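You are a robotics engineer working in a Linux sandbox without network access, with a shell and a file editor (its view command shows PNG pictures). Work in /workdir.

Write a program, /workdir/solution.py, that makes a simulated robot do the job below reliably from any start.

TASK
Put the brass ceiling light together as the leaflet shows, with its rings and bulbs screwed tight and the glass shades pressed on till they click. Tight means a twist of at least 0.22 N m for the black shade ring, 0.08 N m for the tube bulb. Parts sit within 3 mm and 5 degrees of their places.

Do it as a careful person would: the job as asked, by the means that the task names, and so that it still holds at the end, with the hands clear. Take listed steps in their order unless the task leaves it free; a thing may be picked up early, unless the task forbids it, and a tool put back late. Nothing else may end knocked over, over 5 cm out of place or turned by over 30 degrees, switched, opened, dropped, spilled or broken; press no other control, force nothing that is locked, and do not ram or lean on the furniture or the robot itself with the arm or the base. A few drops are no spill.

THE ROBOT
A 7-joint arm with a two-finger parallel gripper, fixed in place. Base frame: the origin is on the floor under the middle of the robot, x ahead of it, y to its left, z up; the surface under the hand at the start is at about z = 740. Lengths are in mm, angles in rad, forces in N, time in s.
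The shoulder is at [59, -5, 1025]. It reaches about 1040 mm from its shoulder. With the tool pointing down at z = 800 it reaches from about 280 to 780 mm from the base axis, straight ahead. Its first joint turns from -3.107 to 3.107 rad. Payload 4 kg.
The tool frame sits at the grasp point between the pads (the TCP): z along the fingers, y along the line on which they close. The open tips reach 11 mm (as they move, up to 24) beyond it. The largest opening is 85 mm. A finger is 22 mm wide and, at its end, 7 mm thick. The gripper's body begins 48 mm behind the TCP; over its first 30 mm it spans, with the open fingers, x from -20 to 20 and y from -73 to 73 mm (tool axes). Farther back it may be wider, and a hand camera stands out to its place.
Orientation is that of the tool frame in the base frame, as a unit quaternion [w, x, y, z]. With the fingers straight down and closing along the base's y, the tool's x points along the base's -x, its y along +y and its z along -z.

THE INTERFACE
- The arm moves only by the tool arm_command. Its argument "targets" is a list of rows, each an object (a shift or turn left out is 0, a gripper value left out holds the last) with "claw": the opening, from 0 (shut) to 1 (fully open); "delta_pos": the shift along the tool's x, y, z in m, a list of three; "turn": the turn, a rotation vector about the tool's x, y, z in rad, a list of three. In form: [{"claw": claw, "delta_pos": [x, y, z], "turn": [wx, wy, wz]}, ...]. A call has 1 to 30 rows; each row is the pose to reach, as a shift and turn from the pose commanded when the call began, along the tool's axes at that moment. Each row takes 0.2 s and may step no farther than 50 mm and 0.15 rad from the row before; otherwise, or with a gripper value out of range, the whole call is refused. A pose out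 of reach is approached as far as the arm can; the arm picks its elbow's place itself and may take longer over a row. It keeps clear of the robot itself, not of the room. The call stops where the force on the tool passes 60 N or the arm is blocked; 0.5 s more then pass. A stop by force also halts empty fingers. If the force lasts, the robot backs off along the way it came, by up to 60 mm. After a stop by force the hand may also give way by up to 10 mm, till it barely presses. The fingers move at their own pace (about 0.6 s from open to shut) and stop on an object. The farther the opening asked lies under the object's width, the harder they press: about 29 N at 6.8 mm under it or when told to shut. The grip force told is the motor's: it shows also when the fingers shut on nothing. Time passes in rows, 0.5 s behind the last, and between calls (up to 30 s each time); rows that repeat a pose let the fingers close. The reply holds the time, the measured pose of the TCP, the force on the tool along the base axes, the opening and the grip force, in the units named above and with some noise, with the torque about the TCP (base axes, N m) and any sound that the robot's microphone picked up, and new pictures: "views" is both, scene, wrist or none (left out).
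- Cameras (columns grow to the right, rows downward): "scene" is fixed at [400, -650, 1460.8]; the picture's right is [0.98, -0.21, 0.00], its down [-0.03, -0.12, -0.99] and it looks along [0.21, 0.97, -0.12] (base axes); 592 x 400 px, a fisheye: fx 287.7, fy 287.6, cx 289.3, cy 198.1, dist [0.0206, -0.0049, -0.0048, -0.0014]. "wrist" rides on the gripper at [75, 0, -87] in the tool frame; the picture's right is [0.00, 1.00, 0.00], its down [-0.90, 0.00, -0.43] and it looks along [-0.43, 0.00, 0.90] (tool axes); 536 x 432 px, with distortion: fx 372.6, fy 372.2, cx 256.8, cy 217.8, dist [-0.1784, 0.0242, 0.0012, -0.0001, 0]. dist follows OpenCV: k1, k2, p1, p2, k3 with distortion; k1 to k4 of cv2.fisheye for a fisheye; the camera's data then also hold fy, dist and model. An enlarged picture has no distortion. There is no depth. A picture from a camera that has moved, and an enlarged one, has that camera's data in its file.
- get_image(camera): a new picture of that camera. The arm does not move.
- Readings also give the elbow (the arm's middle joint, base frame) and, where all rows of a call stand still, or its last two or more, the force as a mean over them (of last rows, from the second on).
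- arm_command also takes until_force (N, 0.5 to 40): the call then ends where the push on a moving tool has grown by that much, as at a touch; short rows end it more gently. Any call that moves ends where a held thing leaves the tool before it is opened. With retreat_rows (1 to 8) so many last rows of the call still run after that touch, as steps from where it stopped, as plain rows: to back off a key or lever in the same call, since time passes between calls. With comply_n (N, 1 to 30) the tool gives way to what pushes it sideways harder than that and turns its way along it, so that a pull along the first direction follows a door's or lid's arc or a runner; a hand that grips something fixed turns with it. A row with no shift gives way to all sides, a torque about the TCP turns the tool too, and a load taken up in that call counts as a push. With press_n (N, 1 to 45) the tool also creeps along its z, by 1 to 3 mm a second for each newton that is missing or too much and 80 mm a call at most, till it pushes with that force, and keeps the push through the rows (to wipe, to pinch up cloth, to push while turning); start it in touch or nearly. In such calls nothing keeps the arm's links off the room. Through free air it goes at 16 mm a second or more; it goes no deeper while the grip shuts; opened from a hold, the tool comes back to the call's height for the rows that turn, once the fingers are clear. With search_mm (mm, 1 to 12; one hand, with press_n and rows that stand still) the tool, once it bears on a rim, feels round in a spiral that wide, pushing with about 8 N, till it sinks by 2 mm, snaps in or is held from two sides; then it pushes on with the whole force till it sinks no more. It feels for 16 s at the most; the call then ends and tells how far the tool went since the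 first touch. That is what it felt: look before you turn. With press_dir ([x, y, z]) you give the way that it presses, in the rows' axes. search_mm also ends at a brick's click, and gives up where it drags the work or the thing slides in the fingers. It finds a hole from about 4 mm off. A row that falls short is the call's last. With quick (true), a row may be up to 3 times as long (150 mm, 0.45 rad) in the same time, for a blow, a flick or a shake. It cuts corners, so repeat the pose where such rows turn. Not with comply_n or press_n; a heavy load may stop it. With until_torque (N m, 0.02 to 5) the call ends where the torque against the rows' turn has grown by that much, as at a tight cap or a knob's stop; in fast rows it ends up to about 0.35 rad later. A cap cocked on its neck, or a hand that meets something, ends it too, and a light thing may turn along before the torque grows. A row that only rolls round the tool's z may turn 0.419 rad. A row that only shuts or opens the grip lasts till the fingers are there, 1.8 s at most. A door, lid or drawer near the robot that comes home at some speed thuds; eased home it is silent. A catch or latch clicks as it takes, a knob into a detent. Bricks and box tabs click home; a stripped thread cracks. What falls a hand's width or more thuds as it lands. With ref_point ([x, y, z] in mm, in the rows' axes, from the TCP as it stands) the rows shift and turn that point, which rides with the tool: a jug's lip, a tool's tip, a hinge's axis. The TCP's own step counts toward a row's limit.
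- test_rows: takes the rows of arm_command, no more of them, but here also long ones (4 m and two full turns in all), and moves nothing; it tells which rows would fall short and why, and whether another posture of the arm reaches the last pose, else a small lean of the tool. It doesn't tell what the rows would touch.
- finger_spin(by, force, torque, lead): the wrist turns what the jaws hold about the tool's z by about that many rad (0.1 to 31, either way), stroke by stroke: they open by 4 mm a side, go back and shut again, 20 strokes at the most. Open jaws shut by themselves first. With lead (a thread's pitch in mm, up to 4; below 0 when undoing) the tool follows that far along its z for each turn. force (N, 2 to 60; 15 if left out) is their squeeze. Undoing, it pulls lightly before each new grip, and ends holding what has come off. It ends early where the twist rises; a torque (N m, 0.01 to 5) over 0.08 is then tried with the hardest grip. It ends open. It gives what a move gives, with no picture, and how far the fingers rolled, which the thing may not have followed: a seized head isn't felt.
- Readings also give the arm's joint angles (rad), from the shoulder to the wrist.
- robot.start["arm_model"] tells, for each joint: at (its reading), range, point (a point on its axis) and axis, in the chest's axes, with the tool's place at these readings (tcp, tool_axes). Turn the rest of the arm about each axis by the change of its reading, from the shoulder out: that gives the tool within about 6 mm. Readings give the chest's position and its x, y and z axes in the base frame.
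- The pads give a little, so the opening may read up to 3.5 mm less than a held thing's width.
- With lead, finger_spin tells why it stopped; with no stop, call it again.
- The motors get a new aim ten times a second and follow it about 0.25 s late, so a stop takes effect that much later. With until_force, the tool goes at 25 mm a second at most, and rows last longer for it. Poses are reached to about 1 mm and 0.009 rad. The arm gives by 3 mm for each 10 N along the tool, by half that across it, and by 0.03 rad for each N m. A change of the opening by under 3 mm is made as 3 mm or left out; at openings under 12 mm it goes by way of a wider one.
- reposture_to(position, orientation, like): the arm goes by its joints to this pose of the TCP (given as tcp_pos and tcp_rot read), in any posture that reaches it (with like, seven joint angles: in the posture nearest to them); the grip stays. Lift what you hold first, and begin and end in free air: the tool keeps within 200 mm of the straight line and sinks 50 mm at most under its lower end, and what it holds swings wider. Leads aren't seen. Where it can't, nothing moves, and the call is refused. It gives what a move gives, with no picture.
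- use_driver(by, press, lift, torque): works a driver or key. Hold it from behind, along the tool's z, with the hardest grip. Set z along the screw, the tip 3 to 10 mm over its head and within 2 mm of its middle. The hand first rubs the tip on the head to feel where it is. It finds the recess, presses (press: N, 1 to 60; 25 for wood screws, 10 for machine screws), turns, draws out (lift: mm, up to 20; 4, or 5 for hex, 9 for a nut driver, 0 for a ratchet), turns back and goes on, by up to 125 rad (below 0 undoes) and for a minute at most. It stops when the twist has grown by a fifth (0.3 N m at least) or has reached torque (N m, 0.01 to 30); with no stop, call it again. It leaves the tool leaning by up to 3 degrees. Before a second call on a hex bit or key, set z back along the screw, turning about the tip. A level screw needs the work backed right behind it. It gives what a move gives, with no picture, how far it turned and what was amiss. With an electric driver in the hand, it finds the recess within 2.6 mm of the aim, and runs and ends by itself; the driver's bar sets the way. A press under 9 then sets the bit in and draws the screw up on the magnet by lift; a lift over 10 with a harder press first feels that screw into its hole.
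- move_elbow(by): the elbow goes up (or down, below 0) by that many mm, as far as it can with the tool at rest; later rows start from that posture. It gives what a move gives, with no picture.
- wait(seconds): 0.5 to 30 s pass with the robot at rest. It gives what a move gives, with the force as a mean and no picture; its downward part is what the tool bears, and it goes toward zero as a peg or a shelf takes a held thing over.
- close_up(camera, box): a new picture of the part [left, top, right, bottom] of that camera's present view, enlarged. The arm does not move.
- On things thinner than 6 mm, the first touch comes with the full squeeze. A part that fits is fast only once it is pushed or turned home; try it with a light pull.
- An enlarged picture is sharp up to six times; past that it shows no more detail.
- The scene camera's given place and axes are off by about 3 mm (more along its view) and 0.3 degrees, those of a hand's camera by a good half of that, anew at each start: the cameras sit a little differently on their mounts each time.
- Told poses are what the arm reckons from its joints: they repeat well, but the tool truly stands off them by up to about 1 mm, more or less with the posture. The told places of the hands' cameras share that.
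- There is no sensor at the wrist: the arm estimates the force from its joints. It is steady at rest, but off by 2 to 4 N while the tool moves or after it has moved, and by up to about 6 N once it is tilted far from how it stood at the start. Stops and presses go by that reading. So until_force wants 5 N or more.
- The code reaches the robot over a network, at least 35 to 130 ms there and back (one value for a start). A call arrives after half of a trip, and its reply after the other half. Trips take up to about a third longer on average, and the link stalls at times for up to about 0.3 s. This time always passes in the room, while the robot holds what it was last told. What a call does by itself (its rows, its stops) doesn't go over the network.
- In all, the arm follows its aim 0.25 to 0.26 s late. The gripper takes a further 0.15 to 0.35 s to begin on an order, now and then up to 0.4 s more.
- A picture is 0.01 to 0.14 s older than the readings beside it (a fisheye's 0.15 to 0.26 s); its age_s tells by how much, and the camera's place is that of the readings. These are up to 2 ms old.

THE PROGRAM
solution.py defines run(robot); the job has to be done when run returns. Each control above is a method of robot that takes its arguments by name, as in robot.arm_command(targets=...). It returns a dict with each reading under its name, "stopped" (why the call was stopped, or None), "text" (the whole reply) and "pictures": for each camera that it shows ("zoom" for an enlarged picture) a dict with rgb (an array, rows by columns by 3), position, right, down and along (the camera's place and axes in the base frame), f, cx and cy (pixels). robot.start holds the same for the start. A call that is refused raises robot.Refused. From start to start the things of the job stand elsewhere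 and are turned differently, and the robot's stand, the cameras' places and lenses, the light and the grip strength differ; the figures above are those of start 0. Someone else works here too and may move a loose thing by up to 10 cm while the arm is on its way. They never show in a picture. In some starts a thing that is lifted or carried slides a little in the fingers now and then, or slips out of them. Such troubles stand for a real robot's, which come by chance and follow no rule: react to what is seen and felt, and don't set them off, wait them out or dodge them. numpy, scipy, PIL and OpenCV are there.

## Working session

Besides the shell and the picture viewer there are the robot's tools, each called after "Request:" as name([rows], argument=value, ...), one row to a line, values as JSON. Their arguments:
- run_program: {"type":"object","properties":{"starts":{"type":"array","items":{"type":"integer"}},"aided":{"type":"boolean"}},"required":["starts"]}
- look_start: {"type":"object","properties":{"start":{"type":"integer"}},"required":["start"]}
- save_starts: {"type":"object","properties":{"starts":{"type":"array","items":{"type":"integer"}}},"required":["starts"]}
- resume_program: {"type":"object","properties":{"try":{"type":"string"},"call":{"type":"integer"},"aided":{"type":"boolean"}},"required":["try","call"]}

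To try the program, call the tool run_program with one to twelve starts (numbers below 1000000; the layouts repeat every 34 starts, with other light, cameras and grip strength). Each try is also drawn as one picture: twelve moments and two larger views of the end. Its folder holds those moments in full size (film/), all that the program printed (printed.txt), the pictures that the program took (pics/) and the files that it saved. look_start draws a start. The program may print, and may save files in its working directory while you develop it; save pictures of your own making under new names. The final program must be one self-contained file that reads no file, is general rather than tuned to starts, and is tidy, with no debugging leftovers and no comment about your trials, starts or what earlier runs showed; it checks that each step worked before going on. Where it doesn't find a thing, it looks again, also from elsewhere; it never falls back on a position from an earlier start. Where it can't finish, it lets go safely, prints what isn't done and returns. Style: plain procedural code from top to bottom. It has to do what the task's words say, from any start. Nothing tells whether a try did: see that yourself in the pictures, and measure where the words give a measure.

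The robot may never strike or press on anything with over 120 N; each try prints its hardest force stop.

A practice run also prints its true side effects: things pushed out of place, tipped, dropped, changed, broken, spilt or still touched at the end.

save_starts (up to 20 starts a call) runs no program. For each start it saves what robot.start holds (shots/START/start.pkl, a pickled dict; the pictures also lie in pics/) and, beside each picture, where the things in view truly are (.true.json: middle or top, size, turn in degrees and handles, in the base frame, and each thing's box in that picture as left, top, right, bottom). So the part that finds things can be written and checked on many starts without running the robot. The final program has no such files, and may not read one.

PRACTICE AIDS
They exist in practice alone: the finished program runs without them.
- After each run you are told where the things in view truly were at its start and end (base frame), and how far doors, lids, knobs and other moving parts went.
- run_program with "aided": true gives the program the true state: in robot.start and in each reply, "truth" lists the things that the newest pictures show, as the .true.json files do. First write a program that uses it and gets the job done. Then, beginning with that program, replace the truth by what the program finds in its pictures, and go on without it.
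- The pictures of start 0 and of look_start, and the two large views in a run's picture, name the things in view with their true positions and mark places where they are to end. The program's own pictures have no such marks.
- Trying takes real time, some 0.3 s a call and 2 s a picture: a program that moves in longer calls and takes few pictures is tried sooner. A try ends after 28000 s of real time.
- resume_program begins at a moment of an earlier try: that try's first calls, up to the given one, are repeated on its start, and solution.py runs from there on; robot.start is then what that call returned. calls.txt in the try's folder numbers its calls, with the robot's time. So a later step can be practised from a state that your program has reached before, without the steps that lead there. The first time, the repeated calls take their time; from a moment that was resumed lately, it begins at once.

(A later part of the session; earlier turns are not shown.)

```bash
cd /workdir; cat src/a_head.py src/b_arm.py
```

```text
"""Assemble the brass ceiling light: galleries, rings, bulbs, shades, three of each.

Lengths are in mm and angles in rad. A thing is a dict with its kind, its centre "c" and its
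axis "a", which points up when the thing sits in its place on the light.
"""
import contextlib
import itertools
import math
import re

import cv2
import numpy as np
from scipy import ndimage, optimize
from scipy.spatial.transform import Rotation

UP = np.array([0.0, 0.0, 1.0])
DOWN_TOOL = np.diag([1.0, -1.0, -1.0])      # fingers down, camera on the +x side
FULL_OPEN = 85.0
CAMERA = np.array([75.0, 0.0, -87.0])       # in the tool frame
SIGHT = np.array([-0.259, 0.0, 0.966])      # a line of sight from it that passes the fingers
MAST_SIDE = 1.55                            # the first joint's limit towards the robot's own mast

APPROACH = 100.0
LIFT = 80.0
DETOUR = 5.0                                # the price of laying a part down to grip it anew
TIGHT_PRICE = 6.5                           # a grasp that costs more has little room

ORDER = ("gallery", "ring", "bulb", "shade")
MATERIAL = {"gallery": "brass", "ring": "black", "bulb": "amber", "shade": "green"}

# Radius and length of the parts, and the opening that the jaws read on them.
RADIUS = {"gallery": 29.0, "ring": 21.0, "bulb": 12.5, "shade": 29.0}
LENGTH = {"gallery": 15.0, "ring": 13.0, "bulb": 85.0, "shade": 120.0}
GRIP_WIDTH = {"gallery": 56.3, "ring": 42.0, "bulb": 25.0, "shade": 57.0}

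# The light bar: heights are counted from the table.
BAR_HALF = (165.0, 40.0)
BAR_TOP = 26.0
SOCKET_PITCH = 115.0
SOCKET_TOP = 78.0

# The bulb rack, and how far it may be slid from where it stood.
RACK_HALF = (90.0, 28.0)
RACK_TOP = 27.0
RACK_LEEWAY = 36.0

# A part's underside when it is home, when it is only put on, when it has found its way in (well,
# and well enough where no better place is felt), and when it passes over its socket.
SEAT = {"gallery": 40.0, "ring": 55.0, "bulb": 58.5, "shade": 48.5}
REST = {"gallery": 40.0, "ring": 64.0, "bulb": 66.5, "shade": 50.0}
ENTERED = {"gallery": (68, 68), "ring": (71, 71), "bulb": (72.5, 72.5), "shade": (54, 63)}
PASS = {"gallery": 100.0, "ring": 100.0, "bulb": 100.0, "shade": 165.0}

# Where to try when a part lands on its socket's rim: along and across the fingers.
PROBES = [(0, 0), (2.5, 0), (-2.5, 0), (0, 2.5), (0, -2.5), (5, 0), (-5, 0), (3, 3), (-3, 3), (3, -3), (-3, -3)]

# Squeeze (N), twist (N m) and pitch for screwing.
THREAD = {"ring": {"force": 20, "torque": 0.3, "lead": 3.0},
          "bulb": {"force": 15, "torque": 0.12, "lead": 2.8}}

state = {}


# ---------------------------------------------------------------- geometry

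def unit(v):
    return v / np.linalg.norm(v, axis=-1, keepdims=True)


def spin(axis, angle):
    """Rotation matrices about one unit axis, for one angle or an array of them."""
    k = np.cross(np.eye(3), axis)
    angle = np.asarray(angle, float)[..., None, None]
    return np.eye(3) + np.sin(angle) * k + (1 - np.cos(angle)) * (k @ k)


def rot_y(angle):
    return spin([0.0, 1.0, 0.0], angle)


def rot_z(angle):
    return spin(UP, angle)


def apply(matrices, vectors):
    return (matrices @ np.asarray(vectors, float)[..., None])[..., 0]


def heading(angle):
    angle = np.asarray(angle, float)
    return np.stack([np.cos(angle), np.sin(angle), 0 * angle], -1)


def bearing(v):
    return math.atan2(v[1], v[0])


def turn_onto(a, b):
    """The shortest rotation that takes the unit vector a to b."""
    return Rotation.align_vectors([b], [a])[0].as_matrix()


def rotation_size(matrix):
    return Rotation.from_matrix(matrix).magnitude()


# ---------------------------------------------------------------- the arm and the hand

def read_arm_model(start):
    model = {key: np.array(value, float) for key, value in start["arm_model"].items()}
    model["point"] += start["chest position"]
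    model["tcp"] += start["chest position"]
    model["range"][0, 1] = MAST_SIDE
    point = model["point"]
    model["shoulder"] = np.array([point[0, 0], point[0, 1], point[1, 2]])
    model["upper"] = abs((point[3] - point[1]) @ model["axis"][2])
    model["fore"] = abs((point[5] - point[3]) @ model["axis"][4])
    model["hand"] = abs((model["tcp"] - point[5]) @ model["axis"][6])
    state["arm"] = model


def forward(q):
    """TCP, tool axes, and each joint's point and axis, for an array of postures."""
    arm = state["arm"]
    rot, shift = np.eye(3), np.zeros(q.shape[:-1] + (3,))
    points, axes = [], []
    for j in range(7):
        points.append(shift + apply(rot, arm["point"][j]))
        axes.append(0 * shift + apply(rot, arm["axis"][j]))
        rot = rot @ spin(unit(arm["axis"][j]), q[..., j] - arm["at"][j])
        shift = points[-1] - apply(rot, arm["point"][j])
    return (shift + apply(rot, arm["tcp"]), rot @ arm["tool_axes"].T,
            np.stack(points, -2), np.stack(axes, -2))


def postures(p, rot):
    """Postures (n, branches, 7) for n poses, and how far each stays from the arm's limits."""
    arm = state["arm"]
    upper, fore = arm["upper"], arm["fore"]
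    swivel = np.array([0.0, 0.3, -0.3, 0.6, -0.6, 0.9, -0.9])[:, None]
    wrist = (p - arm["hand"] * rot[..., 2] - arm["shoulder"])[:, None]
    span = np.linalg.norm(wrist, axis=-1, keepdims=True)
    spare = (upper + fore - 4 - span[..., 0]) / 60
    span = np.clip(span, upper - fore + 1, upper + fore - 0.1)
    ahead = unit(wrist)
    side = unit(np.cross(UP, ahead))
    along = (upper ** 2 - fore ** 2 + span ** 2) / (2 * span)
    out = np.cos(swivel) * np.cross(ahead, side) + np.sin(swivel) * side
    elbow = ahead * along + np.sqrt(upper ** 2 - along ** 2) * out
    lean = np.where((elbow * wrist)[..., :2].sum(-1) < 0, -1.0, 1.0)
    q1 = np.arctan2(lean * elbow[..., 1], lean * elbow[..., 0])
    q2 = lean * np.arccos(elbow[..., 2] / upper)
    frame = rot_z(q1) @ rot_y(q2)
    forearm = apply(frame.swapaxes(-1, -2), unit(ahead * span - elbow))
    q3, q4 = -np.arctan2(forearm[..., 1], forearm[..., 0]), np.arccos(forearm[..., 2])
    rest = (frame @ rot_z(-q3) @ rot_y(q4)).swapaxes(-1, -2) @ rot[:, None] @ rot_z(math.pi)
    branches = []
    for sign in (1, -1):
        q5 = -np.arctan2(sign * rest[..., 1, 2], sign * rest[..., 0, 2])
        q6 = sign * np.arccos(np.clip(rest[..., 2, 2], -1, 1))
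        q7 = -np.arctan2(sign * rest[..., 2, 1], -sign * rest[..., 2, 0])
        branches.append(np.stack([q1, q2, q3, q4, q5, q6, q7], -1))
    q = np.concatenate(branches, 1)
    margin = np.minimum(q - arm["range"][:, 0], arm["range"][:, 1] - q).min(-1)
    near_column = (np.linalg.norm(wrist[..., :2], axis=-1) - 190) / 200
    return q, np.minimum(margin, np.minimum(spare, near_column))


def tip_reach(width):
    """How far the finger tips lie beyond the TCP at this opening."""
    return math.sqrt(57.5 ** 2 - (width / 2 - 5.7) ** 2) - 33.0


def hand_balls(width):
    """Balls (x, y, z, radius) in the tool frame that cover the hand at this opening."""
    h, t = width / 2, tip_reach(width)
    half = [(x, h + 3.5, t - 3.5, 3.5) for x in (-8, 0, 8)]
    half += [(x, h + 7, t - z, 7) for x in (-5, 5) for z in (13, 23, 33)]
    half += [(x, h + 8, t - 45, 9) for x in (-11, 11)]
    half += [(0, h + 23, t - 50, 12), (0, max(h + 20, 52), -75, 17), (0, 20, -68, 21),
             (58, 26, -145, 27)]
    middle = [(0, 0, -105, 42), (0, 0, -150, 42), (0, 0, -200, 42), (0, 0, -250, 45),
              (0, 0, -305, 56), (79, 0, -96, 25), (-45, 0, -98, 27)]
    return np.array(half + [(x, -y, z, r) for x, y, z, r in half] + middle, float)


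def part_balls(thing):
    """Balls that cover a part, in the frame that its centre and axis are given in."""
    radius, half = RADIUS[thing["kind"]], LENGTH[thing["kind"]] / 2
    rim = turn_onto(UP, thing["a"])
    size = min(7.0, half)
    return np.array([[*(thing["c"] + s * thing["a"] + rim @ heading(k) * (radius - size)), size]
                     for s in np.linspace(size - half, half - size, 1 + int(half / 12))
                     for k in np.arange(8) * math.pi / 4])


def solid(centre, axes, half):
    """A box (three half sizes) or a cylinder along the third axis (radius, half length)."""
    return {"c": np.asarray(centre, float), "axes": axes, "half": np.array(half, float)}


def part_solid(thing):
    return solid(thing["c"], turn_onto(UP, thing["a"]),
                 (RADIUS[thing["kind"]], LENGTH[thing["kind"]] / 2))


def distance(points, solids):
    """How far each point is from the nearest of the solids."""
    nearest = np.full(points.shape[:-1], 1e3)
    for one in solids:
        local = np.abs((points - one["c"]) @ one["axes"])
        if len(one["half"]) == 2:
            local = np.stack([np.hypot(local[..., 0], local[..., 1]), local[..., 2]], -1)
        over = local - one["half"]
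        gap = np.linalg.norm(np.maximum(over, 0), axis=-1) + np.minimum(over.max(-1), 0)
        nearest = np.minimum(nearest, gap)
    return nearest


def clearance(p, rot, balls, solids, finger_slack=0.0):
    """The smallest gap between balls that ride with the tool and the room, for each pose."""
    points = p[..., None, :] + balls[:, :3] @ rot.swapaxes(-1, -2)
    over_table = points[..., 2] - state["table"] + finger_slack * (balls[:, 3] < 10)
    return (np.minimum(distance(points, solids), over_table) - balls[:, 3]).min(-1)


# ---------------------------------------------------------------- moving

def note(reply):
    """Keep the newest readings, and notice a click or a part that has left the fingers."""
    w, x, y, z = reply["tcp_rot"]
    state["p"] = np.array(reply["tcp_pos"], float)
    state["rot"] = Rotation.from_quat([x, y, z, w]).as_matrix()
    state["q"] = np.array(reply["joint angles"], float)
    state["width"] = reply["grip_width"]
    state["force"] = np.array(reply["contact_force"], float)
    if state["held"] and (state["width"] < 0.72 * GRIP_WIDTH[state["held"]["kind"]]
                          or "left the tool" in (reply["stopped"] or "")):
        state.update({"held": None, "stale": True, "lost at": state["p"]})
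    for sound in re.findall("snap|click|pop", "".join(re.findall("heard:.*", reply["text"]))):
        state["clicked"] = sound != "pop"
    return reply


def drive(robot, places, rots, **options):
    """Run through these poses, one in each row."""
    shifts = (places - state["p"]) @ state["rot"] / 1000
    turns = Rotation.from_matrix(state["rot"].T @ rots).as_rotvec()
    rows = [{"delta_pos": shift.tolist(), "turn": turn.tolist()} for shift, turn in zip(shifts, turns)]
    return note(robot.arm_command(targets=rows, **options))


def move(robot, p, rot=None, step=40.0, **options):
    """Go straight to a pose, in rows of at most this many mm."""
    rot = state["rot"] if rot is None else rot
    while True:
        shift, turn = p - state["p"], Rotation.from_matrix(rot @ state["rot"].T).as_rotvec()
        count = math.ceil(max(np.linalg.norm(shift) / step, np.linalg.norm(turn) / 0.1, 1))
        shares = np.arange(1, min(count, 30) + 1)[:, None] / count
        rots = Rotation.from_rotvec(shares * turn).as_matrix() @ state["rot"]
        reply = drive(robot, state["p"] + shares * shift, rots, **options)
        if count <= 30 or reply["stopped"] or "out of reach" in reply["text"]:
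            return reply


def set_jaws(robot, width):
    return note(robot.arm_command(targets=[{"claw": min(width / FULL_OPEN, 1.0)}]))


def reposture(robot, p, rot, q):
    x, y, z, w = Rotation.from_matrix(rot).as_quat()
    return note(robot.reposture_to(position=[float(v) for v in p], like=[float(v) for v in q],
                                   orientation=[float(w), float(x), float(y), float(z)]))


def choose(path, rots, balls, solids, cost=0.0):
    """Pick the best of n short paths, given as places (steps, n, 3) and tool axes.

    Returns its index, the posture at its first step and its price, or None if none is free.
    """
    path = np.array(path)
    rots = np.broadcast_to(rots, path.shape + (3,))
    q, margin = map(np.array, zip(*map(postures, path, rots)))
    steady = np.abs(np.diff(q, axis=0)).max((0, 3), initial=0) < 1.0
    margin = np.where(steady, margin.min(0), -1)
    reached = margin.max(1) > 0.06
    gap = np.zeros(len(reached))
    gap[reached] = clearance(path[:, reached], rots[:, reached], balls, solids, 30.0).min(0)
    price = (cost + 12 / (np.clip(gap, 0, 25) + 2))[:, None] + 0.25 / np.clip(margin, 0.01, 0.35)
    price += 0.5 * np.abs(q[0, ..., 2]) + 0.08 * np.abs(q[0] - state["q"]).max(-1)
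    price += 2 * np.maximum(0.3 - np.abs(q[..., 5]).min(0), 0)
    price[(margin <= 0.06) | (gap[:, None] < 0.5)] = np.inf
    index, branch = np.unravel_index(np.argmin(price), price.shape)
    if not np.isfinite(price[index, branch]):
        return None
    return index, q[0, index, branch], price[index, branch]


def route_gap(corners, balls, solids):
    """The clearance of hand and forearm along straight lines between postures."""
    q = np.concatenate([np.linspace(a, b, 24) for a, b in zip(corners, corners[1:])])
    p, rot, joints, _ = forward(q)
    forearm = np.linspace(joints[:, 3], joints[:, 5], 6)
    return np.minimum(clearance(p, rot, balls, solids), distance(forearm, solids).min(0) - 50)


def exact_posture(p, rot, q):
    """Refine a rough posture with the arm's own model."""
    limits = state["arm"]["range"]
    for _ in range(8):
        now, axes_now, joints, axes = forward(q)
        jacobian = np.hstack([np.cross(axes, now - joints), 300 * axes]).T
        error = np.r_[p - now, 300 * Rotation.from_matrix(rot @ axes_now.T).as_rotvec()]
        q = q + jacobian.T @ np.linalg.solve(jacobian @ jacobian.T + 400 * np.eye(6), error)
        q = np.clip(q, limits[:, 0] + 0.04, limits[:, 1] - 0.04)
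    return q


def sweep(robot, start, end, p, rot):
    """Drive in rows to a pose, along the path that lies between two postures. True if it got there."""
    places, rots, _, _ = forward(np.linspace(start, end, 11))
    steps = np.linalg.norm(np.diff(places, axis=0), axis=1)
    turns = rotation_size(rots[1:] @ rots[:-1].swapaxes(1, 2))
    count = math.ceil(10 * max(steps.max() / 35, turns.max() / 0.09, 0.1))
    places, rots, _, _ = forward(np.linspace(start, end, count + 1))
    places += np.linspace(state["p"] - places[0], p - places[-1], count + 1)
    rots[-1] = rot
    for rows in np.array_split(np.arange(1, count + 1), math.ceil(count / 28)):
        if (drive(robot, places[rows], rots[rows])["stopped"]
                or np.linalg.norm(state["p"] - places[rows[-1]]) > 5
                or rotation_size(state["rot"].T @ rots[rows[-1]]) > 0.04):
            return False
    return True


def follow(robot, route, p, rot, is_clear, floor):
    """Go along a route of postures to the pose at its end. True if it got there.

    Left to find its own way the arm may swing wide, so it only does that above the floor, or
    where the wrist is nearly straight, which rows can't steer it through.
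    """
    stops = np.vstack([route[0]] + [np.linspace(a, b, 2 + int(np.abs(b - a)[:6].max() / 0.9))[1:]
                                    for a, b in zip(route, route[1:])])
    places, rots, _, _ = forward(stops)
    places[-1], rots[-1] = p, rot
    for start, end, place, axes in zip(stops, stops[1:], places[1:], rots[1:]):
        if (min(place[2], state["p"][2]) > floor or end[5] * state["q"][5] < 0.15) and is_clear(end):
            with contextlib.suppress(robot.Refused):
                if reposture(robot, place, axes, end)["stopped"]:
                    return False
                continue
        if not sweep(robot, start, end, place, axes):
            return False
    return True


def travel(robot, p, rot, q, balls, solids):
    """Go to a pose through free air, over whatever stands between. True if it got there."""
    q = exact_posture(p, rot, q)
    limits = state["arm"]["range"]

    def is_clear(posture):
        return route_gap([state["q"], posture], balls, solids).min() > min(room / 2, room - 4)

    for floor in (300, 300, 0, 0):
        routes = [[state["q"], q]]
        for rise, fold in itertools.product((0.1, 0.2, 0.35, 0.55), (0.0, -0.25, 0.25)):
            bend = np.array([0, -rise, 0, fold, 0, 0, 0])
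            routes.append([state["q"], *np.clip([state["q"] + bend, q + bend],
                                                limits[:, 0] + 0.1, limits[:, 1] - 0.1), q])
        gaps = [route_gap(route, balls, solids) for route in routes]
        enough = min(35.0, gaps[0][0] - 3, gaps[0][-1] - 3)
        best = np.argmax([min(gap.min(), enough) for gap in gaps])
        room = min(gaps[best].min(), enough)
        if room < min(enough, 5.0):
            return False
        if follow(robot, routes[best], p, rot, is_clear, state["table"] + floor):
            return True
    return False
```

```bash
cd /workdir; cat src/d_vision.py
```

```text
# ---------------------------------------------------------------- pictures

def project(view, points):
    local = (points - view["position"]) @ view["axes"]
    depth = np.maximum(local[..., 2], 1e-3)
    x, y = np.clip(local[..., 0] / depth, -1.3, 1.3), np.clip(local[..., 1] / depth, -1.3, 1.3)
    k1, k2, p1, p2, k3 = view["dist"]
    r2 = x * x + y * y
    scale = 1 + r2 * (k1 + r2 * (k2 + r2 * k3))
    u = x * scale + 2 * p1 * x * y + p2 * (r2 + 2 * x * x)
    v = y * scale + p1 * (r2 + 2 * y * y) + 2 * p2 * x * y
    return np.stack([view["cx"] + view["f"] * u, view["cy"] + view["fy"] * v], -1)


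def sample(image, pixels):
    """The image at these pixels; 0 outside it."""
    grid = pixels.reshape(pixels.shape[0], -1, 2).astype(np.float32)
    values = cv2.remap(image, grid, None, cv2.INTER_LINEAR)
    return values.reshape(pixels.shape[:-1] + image.shape[2:])


def mount_camera(view, correction):
    """Set the view's camera from its told place and a correction (shift, turn) in tool axes."""
    view["position"] = view["told position"] + view["rot"] @ correction[:3]
    view["axes"] = Rotation.from_rotvec(view["rot"] @ correction[3:]).as_matrix() @ view["told axes"]


def uncovered(view, balls):
    """1 where the picture is not hidden by these balls, which ride with the tool."""
    mask = np.ones(view["logs"].shape[:2], np.float32)
    centres = view["p"] + balls[:, :3] @ view["rot"].T
    depths = (centres - view["position"]) @ view["axes"][:, 2]
    for (u, v), depth, radius in zip(project(view, centres), depths, balls[:, 3]):
        if depth > 30 and radius < 15:
            cv2.circle(mask, (round(u), round(v)), round(view["f"] * (radius + 2.5) / depth), 0, -1)
    return mask


def make_view(reply):
    """A wrist picture as brightness, redness and yellowness, each counted from the table's wood."""
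    picture = reply["pictures"]["wrist"]
    view = {key: picture[key] for key in ("f", "fy", "cx", "cy", "dist")}
    view.update({"p": state["p"], "rot": state["rot"], "told position": picture["position"],
                 "told axes": np.stack([picture["right"], picture["down"], picture["along"]], 1)})
    mount_camera(view, state["camera"])
    logs = np.log(cv2.GaussianBlur(picture["rgb"].astype(np.float32), (0, 0), 0.7) + 4)
    red, green, blue = cv2.split(logs)
    view["logs"] = cv2.merge([green, red - green, green - blue])
    view["open"] = uncovered(view, riding_balls())
    balance(view)
    return view


def balance(view):
    """Find the wood's colour in this picture: near the known one, else the commonest warm one."""
    pixels = view["logs"][::4, ::4].reshape(-1, 3)
    wood = state["wood"]
    if wood is None:
        reds, yellows = np.arange(0.0, 0.3, 0.01), np.arange(0.17, 0.46, 0.01)
        counts = np.histogram2d(*pixels[pixels[:, 0] > 4.5, 1:].T, [reds, yellows])[0]
        row, column = np.unravel_index(np.argmax(ndimage.gaussian_filter(counts, 1)), counts.shape)
        wood = np.array([4.95, reds[row], yellows[column]])
    for reach in (0.05, 0.04, 0.03):
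        near = (np.abs(pixels - wood) < (0.45, reach * 0.7, reach)).all(1)
        if near.sum() > 600:
            wood = np.median(pixels[near], 0)
    view["colour"] = view["logs"] - wood.astype(np.float32)


def look(robot):
    return make_view(note(robot.arm_command(targets=[{}], views="wrist")))


def ramp(values, low, high):
    return np.clip((values - low) / (high - low), 0, 1)


def material(view, name):
    """How much each pixel looks like a material, from 0 to 1."""
    light, red, yellow = cv2.split(view["colour"])
    if name == "brass":
        return ramp(yellow, 0.14, 0.30)
    if name == "black":
        return ramp(light, -0.45, -0.8) * ramp(yellow, 0.2, 0.1) * ramp(yellow, -0.6, -0.45)
    if name == "amber":
        return (ramp(yellow, 0.03, 0.10) * ramp(yellow, 0.34, 0.24) * ramp(red, -0.03, 0.0)
                * ramp(light, -0.5, -0.3))
    if name == "silver":
        return ramp(yellow, -0.03, -0.12) * ramp(red, -0.25, -0.15)
    if name == "green":
        return (ramp(red, -0.08, -0.15) * ramp(0.6 * yellow - red, 0.07, 0.14)
                * ramp(yellow, -0.55, -0.42) * ramp(light, -1.3, -1.0))
    if name == "blue":
        return ramp(yellow, -0.4, -0.55)
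    if name == "paper":
        return (ramp(yellow, -0.09, -0.15) * ramp(yellow, -0.36, -0.3) * ramp(light, -0.7, -0.45)
                * ramp(red, -0.2, -0.14))
    return ramp(np.hypot(red * 1.5, yellow), 0.09, 0.06) * ramp(light, -0.9, -0.6)


# ---------------------------------------------------------------- finding things on the table

def ground_grid(centre, half, height, cell):
    steps = np.arange(-half, half + 1, cell)
    x, y = np.meshgrid(centre[0] + steps, centre[1] + steps, indexing="ij")
    return np.stack([x, y, 0 * x + state["table"] + height], -1)


def plan_view(views, grid, names):
    """Materials on a level grid, mixed from the views that look most steeply at each cell."""
    total, maps = 0.0, dict.fromkeys(names, 0.0)
    for view in views:
        pixels = project(view, grid)
        steep = unit(view["position"] - grid)[..., 2]
        weight = (sample(view["open"], pixels) > 0.99) * (steep > 0.45) * steep ** 12
        total = total + weight
        for name in names:
            maps[name] = maps[name] + weight * sample(material(view, name), pixels)
    maps = {name: (value / np.maximum(total, 1e-9)).astype(np.float32) for name, value in maps.items()}
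    return maps, (total > 0).astype(np.float32)


def stencil(kind, u, v):
    """The regions of a thing seen from above, as (material, weight, region); its body first.

    u runs along the thing, and v across it.
    """
    r, side = np.hypot(u, v), np.abs(v)

    def border(length, width, near, far):
        out = np.maximum(np.abs(u) - length, side - width)
        return (out > near) & (out < far)

    if kind == "gallery":
        return [("brass", 1, (r > 18) & (r < 27)), ("brass", -0.4, r < 7),
                ("brass", -1, (r > 35) & (r < 42)), ("wood", 0.3, (r > 35) & (r < 42))]
    if kind == "ring":
        return [("black", 1, (r > 15) & (r < 20.5)), ("black", -0.5, r < 8),
                ("black", -1, (r > 28) & (r < 34)), ("wood", 0.3, (r > 28) & (r < 34))]
    if kind == "bulb":
        return [("amber", 0.8, (u > -16) & (u < 39) & (side < 11)),
                ("silver", 0.4, (u > -42) & (u < -25) & (side < 5)),
                ("amber", -0.8, border(42, 12, 4, 10)), ("wood", 0.2, border(42, 12, 4, 10))]
    if kind == "shade":
        return [("green", 1, border(60, 29, -99, -2)), ("green", -0.7, border(64, 29, 4, 12)),
                ("wood", 0.3, border(64, 29, 4, 12))]
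    if kind == "bar":
        return [("brass", 1, border(*BAR_HALF, -16, -2)), ("brass", -1, border(*BAR_HALF, 5, 16)),
                ("wood", 0.3, border(*BAR_HALF, 5, 16))]
    if kind == "rack":
        return [("blue", 1, border(*RACK_HALF, -14, -2)), ("blue", -1, border(*RACK_HALF, 3, 12))]
    return [("paper", 1, (u > 1) & (u < 13) & (side < 205)), ("paper", -0.7, (u > -16) & (u < -3) & (side < 205)),
            ("paper", -0.6, (u > -4) & (u < 10) & (side > 218) & (side < 250)),
            ("wood", 0.3, (u > -16) & (u < -3) & (side < 205))]


# For each kind: the height to look at, the size of a cell, the stencil's reach, and the span
# (in half turns) and number of its headings.
SEARCH = {"gallery": (8, 3, 45, 1, 1), "ring": (7, 2.5, 35, 1, 1), "bulb": (12.5, 3, 60, 2, 32),
          "shade": (29, 5, 90, 1, 18), "bar": (20, 4, 196, 1, 60),
          "rack": (22, 4, 112, 1, 36), "leaflet": (0, 4, 256, 2, 120)}


def detect(views, kind, centre, half, count=1, least=0.6, seen=0.8):
    """The best matches for a kind within a square of the table, as (score, centre, heading)."""
    height, cell, reach, span, turns = SEARCH[kind]
    grid = ground_grid(centre, half + reach, height, cell)
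    x, y = np.meshgrid(*[np.arange(-reach, reach + 1, cell)] * 2, indexing="ij")
    maps, known = plan_view(views, grid, {name for name, _, _ in stencil(kind, x, y)})
    best, angles = np.zeros(known.shape), np.zeros(known.shape)
    for angle in np.arange(turns) * span * math.pi / turns:
        cos, sin = math.cos(angle), math.sin(angle)
        score = 0.0
        for index, (name, weight, region) in enumerate(stencil(kind, x * cos + y * sin, y * cos - x * sin)):
            kernel = (region / region.sum()).astype(np.float32)
            cover = cv2.filter2D(known, -1, kernel, borderType=cv2.BORDER_CONSTANT)
            share = cv2.filter2D(maps[name], -1, kernel, borderType=cv2.BORDER_CONSTANT)
            score = score + weight * share / np.maximum(cover, seen if index == 0 else 0.5)
        angles[score > best] = angle
        best = np.maximum(best, score)
    best[np.abs(grid - grid.mean((0, 1))).max(-1) > half] = 0
    found = []
    while len(found) < count and best.max() > least:
        peak = np.unravel_index(np.argmax(best), best.shape)
        found.append((best[peak], grid[peak].copy(), angles[peak]))
        offset = (grid - grid[peak]) @ rot_z(angles[peak])
        length, width = {"bulb": (60, 20), "shade": (90, 45)}.get(kind, (38, 38))
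        best[(np.abs(offset[..., 0]) < length) & (np.abs(offset[..., 1]) < width)] = 0
    return found


# ---------------------------------------------------------------- measuring things by their edges

# Each shape as cylinders (from, to, radius) and further circles (at, radius) along its axis,
# counted from its centre; those of a socket and of a hole in the rack are counted from the top.
CYLINDERS = {"gallery": [(-7.5, 0.5, 29), (0.5, 6, 24)], "ring": [(-6.5, 6.5, 21)],
             "bulb": [(-41, -30, 6.8), (-30, -23, 8.2), (-14, 31, 12.5)],
             "shade": [(-60, 60, 29)], "socket": [(-38, -3.8, 14)], "hole": []}
CIRCLES = {"gallery": [(7.5, 22.5), (7.5, 14.5), (-7.5, 14.5)], "ring": [(6.5, 16)],
           "bulb": [(-22, 8.4)], "shade": [], "socket": [(-1.3, 12), (-1.3, 9.25)], "hole": [(0, 9.25)]}


def shape_solids(thing):
    axes = turn_onto(UP, thing["a"])
    return [solid(thing["c"] + thing["a"] * (low + high) / 2, axes, (radius, (high - low) / 2))
            for low, high, radius in CYLINDERS[thing["kind"]]]


def shape_edges(thing, eye):
    """Points on the edges that a thing can show to the eye, and the way each edge runs."""
    kind, centre, axis = thing["kind"], thing["c"], thing["a"]
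    axes = turn_onto(UP, axis)
    points, ways = [], []
    circles = [(s, radius) for low, high, radius in CYLINDERS[kind] for s in (low, high)]
    for s, radius in CIRCLES[kind] + ([] if kind == "bulb" else circles):
        out = heading(np.linspace(0, 2 * math.pi, max(int(radius * 2.5), 30), endpoint=False)) @ axes.T
        points.append(centre + s * axis + radius * out)
        ways.append(np.cross(axis, out))
    towards = (eye - centre) - axis * ((eye - centre) @ axis)
    away = np.linalg.norm(towards)
    for (low, high, radius), sign in itertools.product(CYLINDERS[kind], (1, -1)):
        if away > radius * 1.2:
            out = spin(axis, sign * math.acos(radius / away)) @ towards / away
            stations = np.arange(low + 0.5, high, 0.8 if kind == "bulb" else 2.0)[:, None]
            points.append(centre + stations * axis + radius * out)
            ways.append(0 * stations + axis)
    if kind == "bulb":
        for s, radius, sign in ((30.5, 12.3, 1), (-36.3, 6.5, -1)):
            sight = unit(eye - centre - s * axis)
            pole = unit(sign * axis - sight * (sign * axis @ sight))
            out = spin(sight, np.linspace(-1, 1, int(radius * 3))) @ pole
            points.append(centre + s * axis + radius * out)
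            ways.append(np.cross(sight, out))
    return np.concatenate(points), np.concatenate(ways)


def visible_edges(view, things, covers=(), mask=None):
    """The edge points of these things that nothing hides, and their normals in the picture."""
    points, ways = map(np.concatenate, zip(*[shape_edges(thing, view["position"]) for thing in things]))
    opaque = [one for thing in [*things, *covers] if thing["kind"] not in ("shade", "bulb")
              for one in shape_solids(thing)]
    rays = points + np.geomspace(1.5, 90, 14)[:, None, None] * unit(view["position"] - points)
    pixels = project(view, points)
    along = project(view, points + ways) - pixels
    keep = (distance(rays, opaque).min(0) > -0.4) & (np.linalg.norm(along, axis=-1) > 0.2)
    keep &= sample(view["open"] if mask is None else mask, pixels) > 0.99
    return points[keep], unit(along[keep]) @ [[0, 1], [-1, 0]]


def fit_edges(view, things, freedoms, covers=(), mask=None):
    """Move things together till their edges lie on the picture's.

    Each freedom is (way, pivot, reach): a shift along the way if the pivot is None, else a turn.
    Returns the moved things and the mean strength of the edges under them, from 0 to 1.
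    """
    contrast = view["colour"] * np.float32([1.0, 3.0, 2.5])
    strength = 0.0
    for narrowing in (1.0, 0.35, 0.12, 0.04):
        points, normals = visible_edges(view, things, covers, mask)
        if len(points) < 25:
            return things, 0.0
        pixels = project(view, points)
        flows = [way if pivot is None else np.cross(way, points - pivot) for way, pivot, _ in freedoms]
        reach = np.array([one[2] for one in freedoms]) * narrowing
        gain = np.stack([((project(view, points + 0.01 * r * flow) - pixels) * normals).sum(-1) * 100
                         for flow, r in zip(flows, reach)], -1)
        levels = {1: 41, 2: 21, 3: 15}.get(len(freedoms), 9)
        trials = np.array(list(itertools.product(np.linspace(-1, 1, levels), repeat=len(freedoms))))
        span = np.abs(gain).sum(1).max() + 6
        offsets = np.arange(-span, span, 0.25)
        profile = sample(contrast, pixels[:, None] + offsets[:, None] * normals[:, None])
        blur = max(np.abs(gain).mean(0).max() / levels * 1.2, 0.5)
        slope = np.linalg.norm(ndimage.gaussian_filter1d(profile, 2.5, 1, order=1), axis=-1) * 4
        edge = ndimage.gaussian_filter1d(slope / (slope + 0.1), blur * 4, 1)
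        bins = np.rint((trials @ gain.T + span) * 4).astype(int)
        scores = edge[np.arange(len(points)), bins].mean(1)
        best = np.argmax(scores - 0.01 * narrowing * (trials ** 2).sum(1))
        strength = scores[best]
        for (way, pivot, _), amount in zip(freedoms, trials[best] * reach):
            things = [moved(thing, way, pivot, amount) for thing in things]
    return things, strength


def colour_match(view, thing):
    """How much more of a part's material lies inside its outline than just outside, up to 1."""
    outline = cv2.convexHull(project(view, shape_edges(thing, view["position"])[0]).astype(np.int32))
    inside = cv2.fillConvexPoly(np.zeros(view["open"].shape, np.uint8), outline, 1)
    band = (cv2.dilate(inside, np.ones((17, 17))) - cv2.dilate(inside, np.ones((5, 5)))) * view["open"]
    share, inside = material(view, MATERIAL[thing["kind"]]), inside * view["open"]
    return ((share * inside).sum() / max(inside.sum(), 0.6 * cv2.contourArea(outline), 1)
            - (share * band).sum() / max(band.sum(), 1))


def moved(thing, way, pivot, amount):
    if pivot is None:
        return {**thing, "c": thing["c"] + way * amount}
    turn = spin(way, amount)
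    return {**thing, "c": pivot + turn @ (thing["c"] - pivot), "a": turn @ thing["a"]}


def level_freedoms(reach, pivot=None, turn=0.0):
    shifts = [(way, None, reach) for way in np.eye(3)[:2]]
    return shifts if pivot is None else shifts + [(UP, pivot, turn)]
```

```bash
cd /workdir; cat src/e_scene.py src/f_plan.py
```

```text
# ---------------------------------------------------------------- what is known of the table

def socket(index):
    bar = state["bar"]
    top = bar["c"] + (index - 1) * SOCKET_PITCH * heading(bar["yaw"]) + SOCKET_TOP * UP
    return {"kind": "socket", "c": top, "a": UP}


def on_socket(index, kind, underside):
    rise = underside + LENGTH[kind] / 2 - SOCKET_TOP
    return {"kind": kind, "c": socket(index)["c"] + rise * UP, "a": UP}


def stack(index):
    """A socket and the parts that are on it."""
    return [socket(index)] + [on_socket(index, *entry) for entry in state["stacks"][index].items()]


def lying(thing):
    return abs(thing["a"][2]) < 0.6


def free_sockets(kind):
    return [index for index in range(3) if kind not in state["stacks"][index]]


def fixed_solids():
    bar = state["bar"]
    solids = [solid(bar["c"], rot_z(bar["yaw"]), (*BAR_HALF, BAR_TOP)), *state["furniture"].values()]
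    for index in range(3):
        solids.append(solid(socket(index)["c"] - 39 * UP, np.eye(3), (15, 39)))
        solids += [part_solid(thing) for thing in stack(index)[1:]]
    return solids


def obstacles(without=None):
    """Solids for all that stands on the table; one tall slab as long as it hasn't been seen."""
    if not state["overview"]:
        return [solid([0, 0, state["table"]], np.eye(3), (2000, 290))]
    return fixed_solids() + [part_solid(thing) for thing in state["loose"] if thing is not without]


def riding_balls():
    """Balls that cover the hand and what it holds."""
    balls = hand_balls(state["width"])
    return np.vstack([balls, part_balls(state["held"])]) if state["held"] else balls


def go(robot, p, rot, q):
    return travel(robot, p, rot, q, riding_balls(), obstacles())


def table_point(azimuth, radius):
    return radius * heading(azimuth) + state["table"] * UP


def outward(point):
    return bearing(point - state["arm"]["shoulder"])


def leaned(rots, point, degrees):
    """Tool axes with the fingers tipped away from the robot by each of these angles."""
    leans = spin(heading(outward(point) - math.pi / 2), np.radians(degrees))
    return (leans[:, None] @ rots).reshape(-1, 3, 3)


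# ---------------------------------------------------------------- looking

def inspect(robot, point, reach, turn=None, slant=0.0):
    """Look down at a point from this far, with the tool turned so from outward. None if it can't."""
    turns = np.arange(12) * math.pi / 6 if turn is None else np.array([turn])
    rots = leaned(rot_z(outward(point) + turns) @ DOWN_TOOL, point, np.arange(-20, 61, 10))
    places = point - rots @ (CAMERA + reach * SIGHT)
    cost = 6 * (np.arccos(-(rots @ SIGHT)[:, 2]) - slant) ** 2 - 0.1 * (rots * state["rot"]).sum((1, 2))
    best = choose([places], rots, riding_balls() + [0, 0, 0, 10], obstacles(), cost)
    return look(robot) if best and go(robot, places[best[0]], rots[best[0]], best[1]) else None


def fit_bar(view, reach):
    """Correct the bar's place by the sockets and what is on them. True if they were seen."""
    things = [stack(index) for index in range(3)]
    fitted, strength = fit_edges(view, sum(things, []),
                                 level_freedoms(reach, state["bar"]["c"], reach / 150))
    if strength < 0.42:
        return False
    first, middle, last = [thing["c"] for thing in fitted if thing["kind"] == "socket"]
    state["bar"] = {"c": middle - SOCKET_TOP * UP, "yaw": bearing(last - first)}
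    return True


def spot_bar(view, near):
    """Find the bar within reach of a point and take the wood's colour from around it."""
    before = state["bar"]
    for _, centre, yaw in detect([view], "bar", near, 130, least=0.55):
        if before and math.cos(yaw - before["yaw"]) < 0:
            yaw += math.pi
        state["bar"] = {"c": np.r_[centre[:2], state["table"]], "yaw": yaw}
        if fit_bar(view, 12):
            around = heading(np.arange(0, 2 * math.pi, 0.02)) * (220, 75, 0) @ rot_z(-yaw)
            pixels = project(view, state["bar"]["c"] + around)
            state["wood"] = np.median(sample(view["logs"], pixels)[sample(view["open"], pixels) > 0.99], 0)
            return True
    state["bar"] = before
    return False


def check_bar(robot):
    """Measure the bar's place again from above, as work on it may have shifted it."""
    view = inspect(robot, socket(1)["c"], 340)
    return bool(view) and (fit_bar(view, 4) or spot_bar(view, state["bar"]["c"]))


def find_bar(robot):
    """Look over the table till the light bar shows. True if it did."""
    first = bearing(state["bar"]["c"] if state["bar"] else state["p"])
    for radius, offset in itertools.product((620, 780, 460), (0, 0.4, -0.4, 0.8, -0.8, 1.3, -1.3)):
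        point = table_point(first + offset, radius)
        view = inspect(robot, point, 540, 0.0)
        for _, centre, _ in detect([view], "bar", point, 300, least=0.55) if view else []:
            view = inspect(robot, centre, 470, 0.0)
            if view and spot_bar(view, centre):
                return True
    return False


def fit_rack(view, reach):
    """Correct the rack's place by its three holes, if they show."""
    rack = state["furniture"].get("rack")
    if rack:
        holes = [{"kind": "hole", "c": rack["c"] + rack["axes"] @ (60 * k, 0, RACK_TOP), "a": UP}
                 for k in (-1, 0, 1)]
        if len(visible_edges(view, holes)[0]) > 40:
            holes, strength = fit_edges(view, holes, level_freedoms(reach, rack["c"], reach / 70))
            if strength > 0.6:
                rack["c"] = holes[1]["c"] - RACK_TOP * UP
                rack["axes"] = rot_z(bearing(holes[2]["c"] - holes[0]["c"]))


def find_furniture(views):
    """The bulb rack and the leaflet, which the hand has to keep off."""
    for _, centre, yaw in detect(views, "rack", state["bar"]["c"], 420, least=0.55):
        state["furniture"]["rack"] = solid(centre - 22 * UP, rot_z(yaw), (*RACK_HALF, RACK_TOP))
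        fit_rack(min(views, key=lambda view: np.linalg.norm(project(view, centre) - (260, 160))), 6)
    for _, foot, yaw in detect(views, "leaflet", state["bar"]["c"], 380, least=0.65):
        axes = rot_z(yaw) @ rot_y(0.5)
        state["furniture"]["leaflet"] = solid(foot + axes @ (57, 0, 130), axes, (60, 218, 178))


def measure(view, thing, reach):
    """A thing on the table moved onto its edges in the picture, and how strong those are."""
    turns = (thing["c"], min(reach / 45, 0.25)) if lying(thing) else ()
    [thing], strength = fit_edges(view, [thing], level_freedoms(reach, *turns))
    return thing, strength


def remeasure(view, thing):
    """Correct a loose part's place from a near picture. False if it isn't there."""
    if thing["kind"] == "gallery":      # one that has fallen may lie on its head
        fits = [measure(view, {**thing, "a": axis}, 8) for axis in (UP, -UP)]
        seen, strength = fits[int(fits[1][1] > fits[0][1] + 0.15)]
    else:
        seen, strength = measure(view, thing, 8)
    if strength < 0.36 or colour_match(view, seen) < 0.25:
        return False
    thing.update(seen)
    return True


def spot_parts(view):
    """The loose parts that one picture may show, each with a score and its line of sight."""
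    eye, ahead = view["position"], view["axes"][:, 2]
    middle = eye + ahead * (state["table"] - eye[2]) / ahead[2]
    fixed, found = fixed_solids(), []
    for kind in filter(free_sockets, ORDER):
        for match, centre, angle in detect([view], kind, middle, 360, 5, 0.45 if kind == "shade" else 0.7):
            back = unit(eye - centre)
            sight = centre + np.arange(-2, 400, 4)[:, None] * back
            axis = heading(angle) if kind in ("bulb", "shade") else UP
            guesses = [(0.0, axis, 20), (31.0, UP, 35)] if kind == "shade" else [(0.0, axis, 9)]
            if distance(centre + back * RACK_TOP / back[2] - (SEARCH[kind][0] + 5) * UP, fixed) < -2:
                guesses = [(RACK_TOP, axis, guesses[0][2])]     # it lies on the rack or on the bar
            for rise, axis, reach in guesses:
                if distance(sight[sight[:, 2] > centre[2] + rise - 3], fixed).min() > 3:
                    guess = {"kind": kind, "c": centre + back * rise / back[2], "a": axis}
                    thing, strength = measure(view, guess, reach)
                    match = 1.3 * colour_match(view, thing) if kind == "shade" else match
                    score = match + 2 * strength + back[2] - 0.4 * (rise == RACK_TOP)
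                    if match > 0.7 and strength > 0.38:
                        found.append({**thing, "score": score, "sight": sight})
    return found


def merge_parts(found):
    """The best of the parts found, without those that overlap or show through a better one."""
    parts = []
    for thing in sorted(found, key=lambda thing: -thing["score"]):
        known, balls = [part_solid(part) for part in parts], part_balls(thing)
        if (distance(thing["sight"], known).min() > 2
                and (distance(balls[:, :3], known) - balls[:, 3]).min() > -10):
            parts.append(thing)
    return parts


def survey(robot, wide=False):
    """Find the bar and all that lies around it afresh. True if the bar was found."""
    if not state["held"]:
        set_jaws(robot, FULL_OPEN)
    if not find_bar(robot):
        return False
    azimuth, views = bearing(state["bar"]["c"]), []
    for radius, count, way in ((460, 3, 1), (640, 4, -1), (820, 3, 1)):
        span = 1.0 if wide else 0.17 * count
        for offset in np.linspace(-way * span, way * span, count + 3 * wide):
            views += filter(None, [inspect(robot, table_point(azimuth + offset, radius), 470, 0.0)])
    if not views:
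        return False
    find_furniture(views)
    state.update(overview=views, loose=merge_parts(sum(map(spot_parts, views), [])), stale=False)
    return True


def calibrate(robot):
    """Find the camera's true mount and the table's height from the sockets, seen from all sides."""
    sightings = []
    for turn in (2.1, 0.7, -0.7, -2.1):
        view = inspect(robot, socket(1)["c"], 300, turn)
        for index in range(3) if view else []:
            [seen], strength = fit_edges(view, [socket(index)], level_freedoms(5))
            if strength > 0.6:
                sightings.append((view, index, project(view, seen["c"])))
    guess = np.r_[np.zeros(6), state["bar"]["c"], state["bar"]["yaw"]]
    spread = np.array([1.0, 1.0, 1.0, 0.002, 0.002, 0.002, 5.0, 5.0, 0.6, 0.03])

    def misses(steps):
        values = guess + steps * spread
        state.update(camera=values[:6], table=values[8], bar={"c": values[6:9], "yaw": values[9]})
        errors = [steps]
        for view, index, pixel in sightings:
            mount_camera(view, state["camera"])
            errors.append((project(view, socket(index)["c"]) - pixel) / 0.6)
        return np.concatenate(errors)

    misses(optimize.least_squares(misses, np.zeros(10), loss="soft_l1").x)
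    for thing in state["loose"]:
        thing["c"][2] += state["table"] - guess[8]


# ---------------------------------------------------------------- planning grasps and placings

def in_tool(thing, p, rot):
    """A thing as it sits in the hand at this pose, midway between the pads."""
    return {**thing, "c": rot.T @ (thing["c"] - p) * (1, 0, 1), "a": rot.T @ thing["a"]}


def top_grasps(thing):
    """Grasps of a flat part, as (part with its axis as it will be mounted, p, rot, cost).

    One that lies on its head is taken at a low angle, so that it can be turned over.
    """
    kind, pitches = thing["kind"], range(-40, 41, 8) if thing["a"][2] > 0 else [58]
    for yaw, degrees in itertools.product(np.arange(24) * math.pi / 12, pitches):
        pitch, side = math.radians(degrees), math.copysign(1, degrees)
        level = rot_z(outward(thing["c"]) + yaw) @ DOWN_TOOL
        rot = level @ rot_y(pitch)
        corner = thing["c"] - (LENGTH[kind] / 2 - 1.5) * UP
        corner = corner - side * (11 - 14 * abs(math.sin(pitch))) * level[:, 0]
        yield thing, corner - rot @ (-11 * side, 0, tip_reach(2 * RADIUS[kind])), rot, abs(degrees) / 10


def standing_grasps(thing):
    """Grasps of a standing shade, each by its slope and its depth under the rim.

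    One that stands on its head is best taken from the side, so that it can be turned over or laid flat.
    """
    holds = [(0, 18), (15, 19), (30, 21), (45, 26), (60, 36)]
    if thing["a"][2] < 0:
        holds += [(70, 53), (80, 54), (90, 48), (90, 60), (90, 72)]
    for yaw, (slope, depth), side in itertools.product(np.arange(24) * math.pi / 12, holds, (1, -1)):
        rot = rot_z(outward(thing["c"]) + yaw) @ DOWN_TOOL @ rot_y(side * math.radians(slope))
        cost = slope / 90 + 4 * (thing["a"][2] < 0 and slope < 45)
        yield thing, thing["c"] + (LENGTH["shade"] / 2 - depth) * UP, rot, cost


def side_grasps(thing, opening):
    """Grasps across a lying tube; the slope is the angle between the fingers and its axis."""
    kind = thing["kind"]
    width = 2 * RADIUS[kind]
    ends = (1, -1) if kind == "shade" and not thing.get("known way up") else (1,)
    slopes = range(50, 91, 10) if kind == "shade" else range(40, 131, 10)
    for end, slope, roll, flip in itertools.product(ends, slopes, range(-24, 25, 4), (1, -1)):
        axis = end * thing["a"]
        below = spin(axis, math.radians(roll)) @ -UP
        z = below * math.sin(math.radians(slope)) - axis * math.cos(math.radians(slope))
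        y = flip * np.cross(axis, below)
        rot = np.stack([np.cross(y, z), y, z], 1)
        room = [(RADIUS[kind] - 1.5 - 11 * abs(rot[2, 0]) - (w / 2 + 7) * abs(rot[2, 1])) / -rot[2, 2]
                + tip_reach(width) - tip_reach(w) for w in (width, opening)]
        overlap = min(*room, 16.0)
        stations = {11.0: 0.0, 24.0: 0.8, -2.0: 1.2} if kind == "bulb" else {max(6.0, 126 - 2 * slope): 0.0}
        for station, extra in stations.items() if overlap > 2.5 else []:
            p = thing["c"] + station * axis - z * (tip_reach(width) - overlap)
            yield {**thing, "a": axis}, p, rot, extra + abs(slope - 70) / 40 + abs(roll) / 12 + 4 / overlap


def holding_level(down):
    """Tool axes, for a full circle of headings, that point this way in the hand straight down."""
    return rot_z(np.arange(36) * math.pi / 18) @ turn_onto(DOWN_TOOL @ down, -UP) @ DOWN_TOOL


def plan_placing(held, solids):
    """The best free socket for a part that is held like this; None if there is none.

    The middle socket is preferred, as its neighbours would later be in the way.
    """
    kind, rots, plans = held["kind"], holding_level(-held["a"]), []
    for index in free_sockets(kind):
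        over, rest = [on_socket(index, kind, height[kind])["c"] - rots @ held["c"] for height in (PASS, REST)]
        path = [over, (over + rest) / 2, rest - 4 * UP, rest - 60 * rots[..., 2]]
        best = choose(path, rots, hand_balls(GRIP_WIDTH[kind] + 18), solids)
        if best:
            plans.append({"index": index, "p": over[best[0]], "rot": rots[best[0]], "q": best[1],
                          "price": best[2] - 2 * (index == 1)})
    return min(plans, key=lambda plan: plan["price"], default=None)


def failed_grasps(thing):
    """The tool axes with which taking a part from this place has gone wrong before."""
    return [rot for centre, rot in state["failed"] if np.linalg.norm(centre - thing["c"]) < 25]


def plan_grasp(thing, detour, lift=LIFT):
    """The best free grasp of a part, or None. It is "direct" if the part can be put on from it."""
    width, solids, plans, placings = 2 * RADIUS[thing["kind"]], obstacles(thing), [], {}
    for spare, shift, extra in ((20, 0, 0), (12, 0, 0.6), (12, 4.5, 2), (12, -4.5, 2), (5, 0, 3),
                                (12, 7.5, 5), (12, -7.5, 5)):
        if plans and min(plan["price"] for plan in plans) < extra + 3:
            break
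        parts, places, rots, costs = zip(*(
            side_grasps(thing, width + spare) if lying(thing)
            else standing_grasps(thing) if thing["kind"] == "shade" else top_grasps(thing)))
        onward = []
        for part, p, rot in zip(parts, places, rots):
            held = in_tool(part, p, rot)
            key = (*np.round(held["a"], 2), round(held["c"] @ held["a"] / 6))
            if key not in placings:
                placings[key] = detour and plan_placing(held, solids)
            onward.append(min(placings[key]["price"], detour) if placings[key] else detour)
        rots = np.array(rots)
        places = places + shift * rots[..., 1]
        path = [places - back * rots[..., 2] for back in (APPROACH, 60, 40, 25, 12, 0)]
        costs = extra + np.add(costs, onward) - 0.15 * (rots * state["rot"]).sum((1, 2))
        costs += sum(0.5 + 3 * ((rots * rot).sum((1, 2)) > 2.2) for rot in failed_grasps(thing))
        best = choose([*path, places + lift * UP], rots, hand_balls(width + spare), solids, costs)
        if best:
            k = best[0]
            plans.append({"thing": thing, "part": parts[k], "p": places[k], "rot": rots[k], "q": best[1],
                          "opening": width + spare, "lift": lift, "price": best[2],
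                          "direct": onward[k] < detour})
    return min(plans, key=lambda plan: plan["price"], default=None)


def rack_gap(thing, shift=0.0):
    """The gap between a part and the rack, were that shifted so."""
    rack, balls = state["furniture"].get("rack"), part_balls(thing)
    return (distance(balls[:, :3] - shift, [rack]) - balls[:, 3]).min() if rack else math.inf


def plan_sliding(thing):
    """A grasp of the rack and a short slide that takes it off a part; None if there is none."""
    rack = state["furniture"]["rack"]
    solids = [one for one in obstacles() if one is not rack]
    outline = np.array([(x, y, 14) for x in np.linspace(-1, 1, 19) for y in np.linspace(-1, 1, 7)])
    outline = rack["c"] + (outline * (*RACK_HALF, 1)) @ rack["axes"].T
    least = min(distance(outline, solids).min() - 1, 5.0)
    shifts = [size * heading(k * math.pi / 8) for size in (12, 18, 24, 30, 35) for k in range(16)]
    shifts = [shift for shift in shifts if np.linalg.norm(state["rack shift"] + shift) < RACK_LEEWAY
              and distance(outline + np.linspace(shift / 3, shift, 3)[:, None], solids).min() > least]
    shift = max(shifts, key=lambda shift: min(rack_gap(thing, shift), 25) - np.linalg.norm(shift) / 9,
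                default=None)
    if shift is None or rack_gap(thing, shift) < rack_gap(thing) + 6:
        return None
    grasps = list(itertools.product(range(-75, 76, 25), (0, math.pi), np.radians(range(-30, 31, 15))))
    rots = np.array([rack["axes"] @ rot_z(flip) @ DOWN_TOOL @ rot_y(pitch) for _, flip, pitch in grasps])
    tips = rack["c"] + np.array([(station, 0, 11) for station, _, _ in grasps]) @ rack["axes"].T
    places, opening = tips - tip_reach(2 * RACK_HALF[1]) * rots[..., 2], 2 * RACK_HALF[1] + 14
    path = [places - back * rots[..., 2] + slid for back, slid in
            ((APPROACH, 0), (40, 0), (15, 0), (0, 0), (0, shift), (25, shift), (60, shift))]
    best = choose(path, rots, hand_balls(opening), solids, np.abs(grasps) @ (0.01, 0, 1))
    return best and {"p": places[best[0]], "rot": rots[best[0]], "q": best[1], "opening": opening,
                     "shift": shift}


def free_spots():
    """Points on the bare table top, the roomiest first, with the room around each."""
    grid = ground_grid(state["bar"]["c"], 420, 0, 10)
    maps, _ = plan_view(state["overview"], grid, ["wood"])
    wood = cv2.morphologyEx((maps["wood"] > 0.5).astype(np.uint8), cv2.MORPH_CLOSE, np.ones((8, 8)))
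    room = np.minimum(10 * ndimage.distance_transform_edt(np.pad(wood, 1))[1:-1, 1:-1],
                      distance(grid + 8 * UP, obstacles() + state["shunned"]))
    x, y, _ = np.moveaxis(grid - state["arm"]["shoulder"], -1, 0)
    worth = np.minimum(room, 90) - np.maximum(np.abs(np.hypot(x, y) - 550) - 70, 0) / 3
    worth -= 100 * np.maximum(np.arctan2(y, x) - MAST_SIDE + 0.4, 0)
    order = np.argsort(-worth[::2, ::2], axis=None)[:25]
    return grid[::2, ::2].reshape(-1, 3)[order], worth[::2, ::2].reshape(-1)[order]
```

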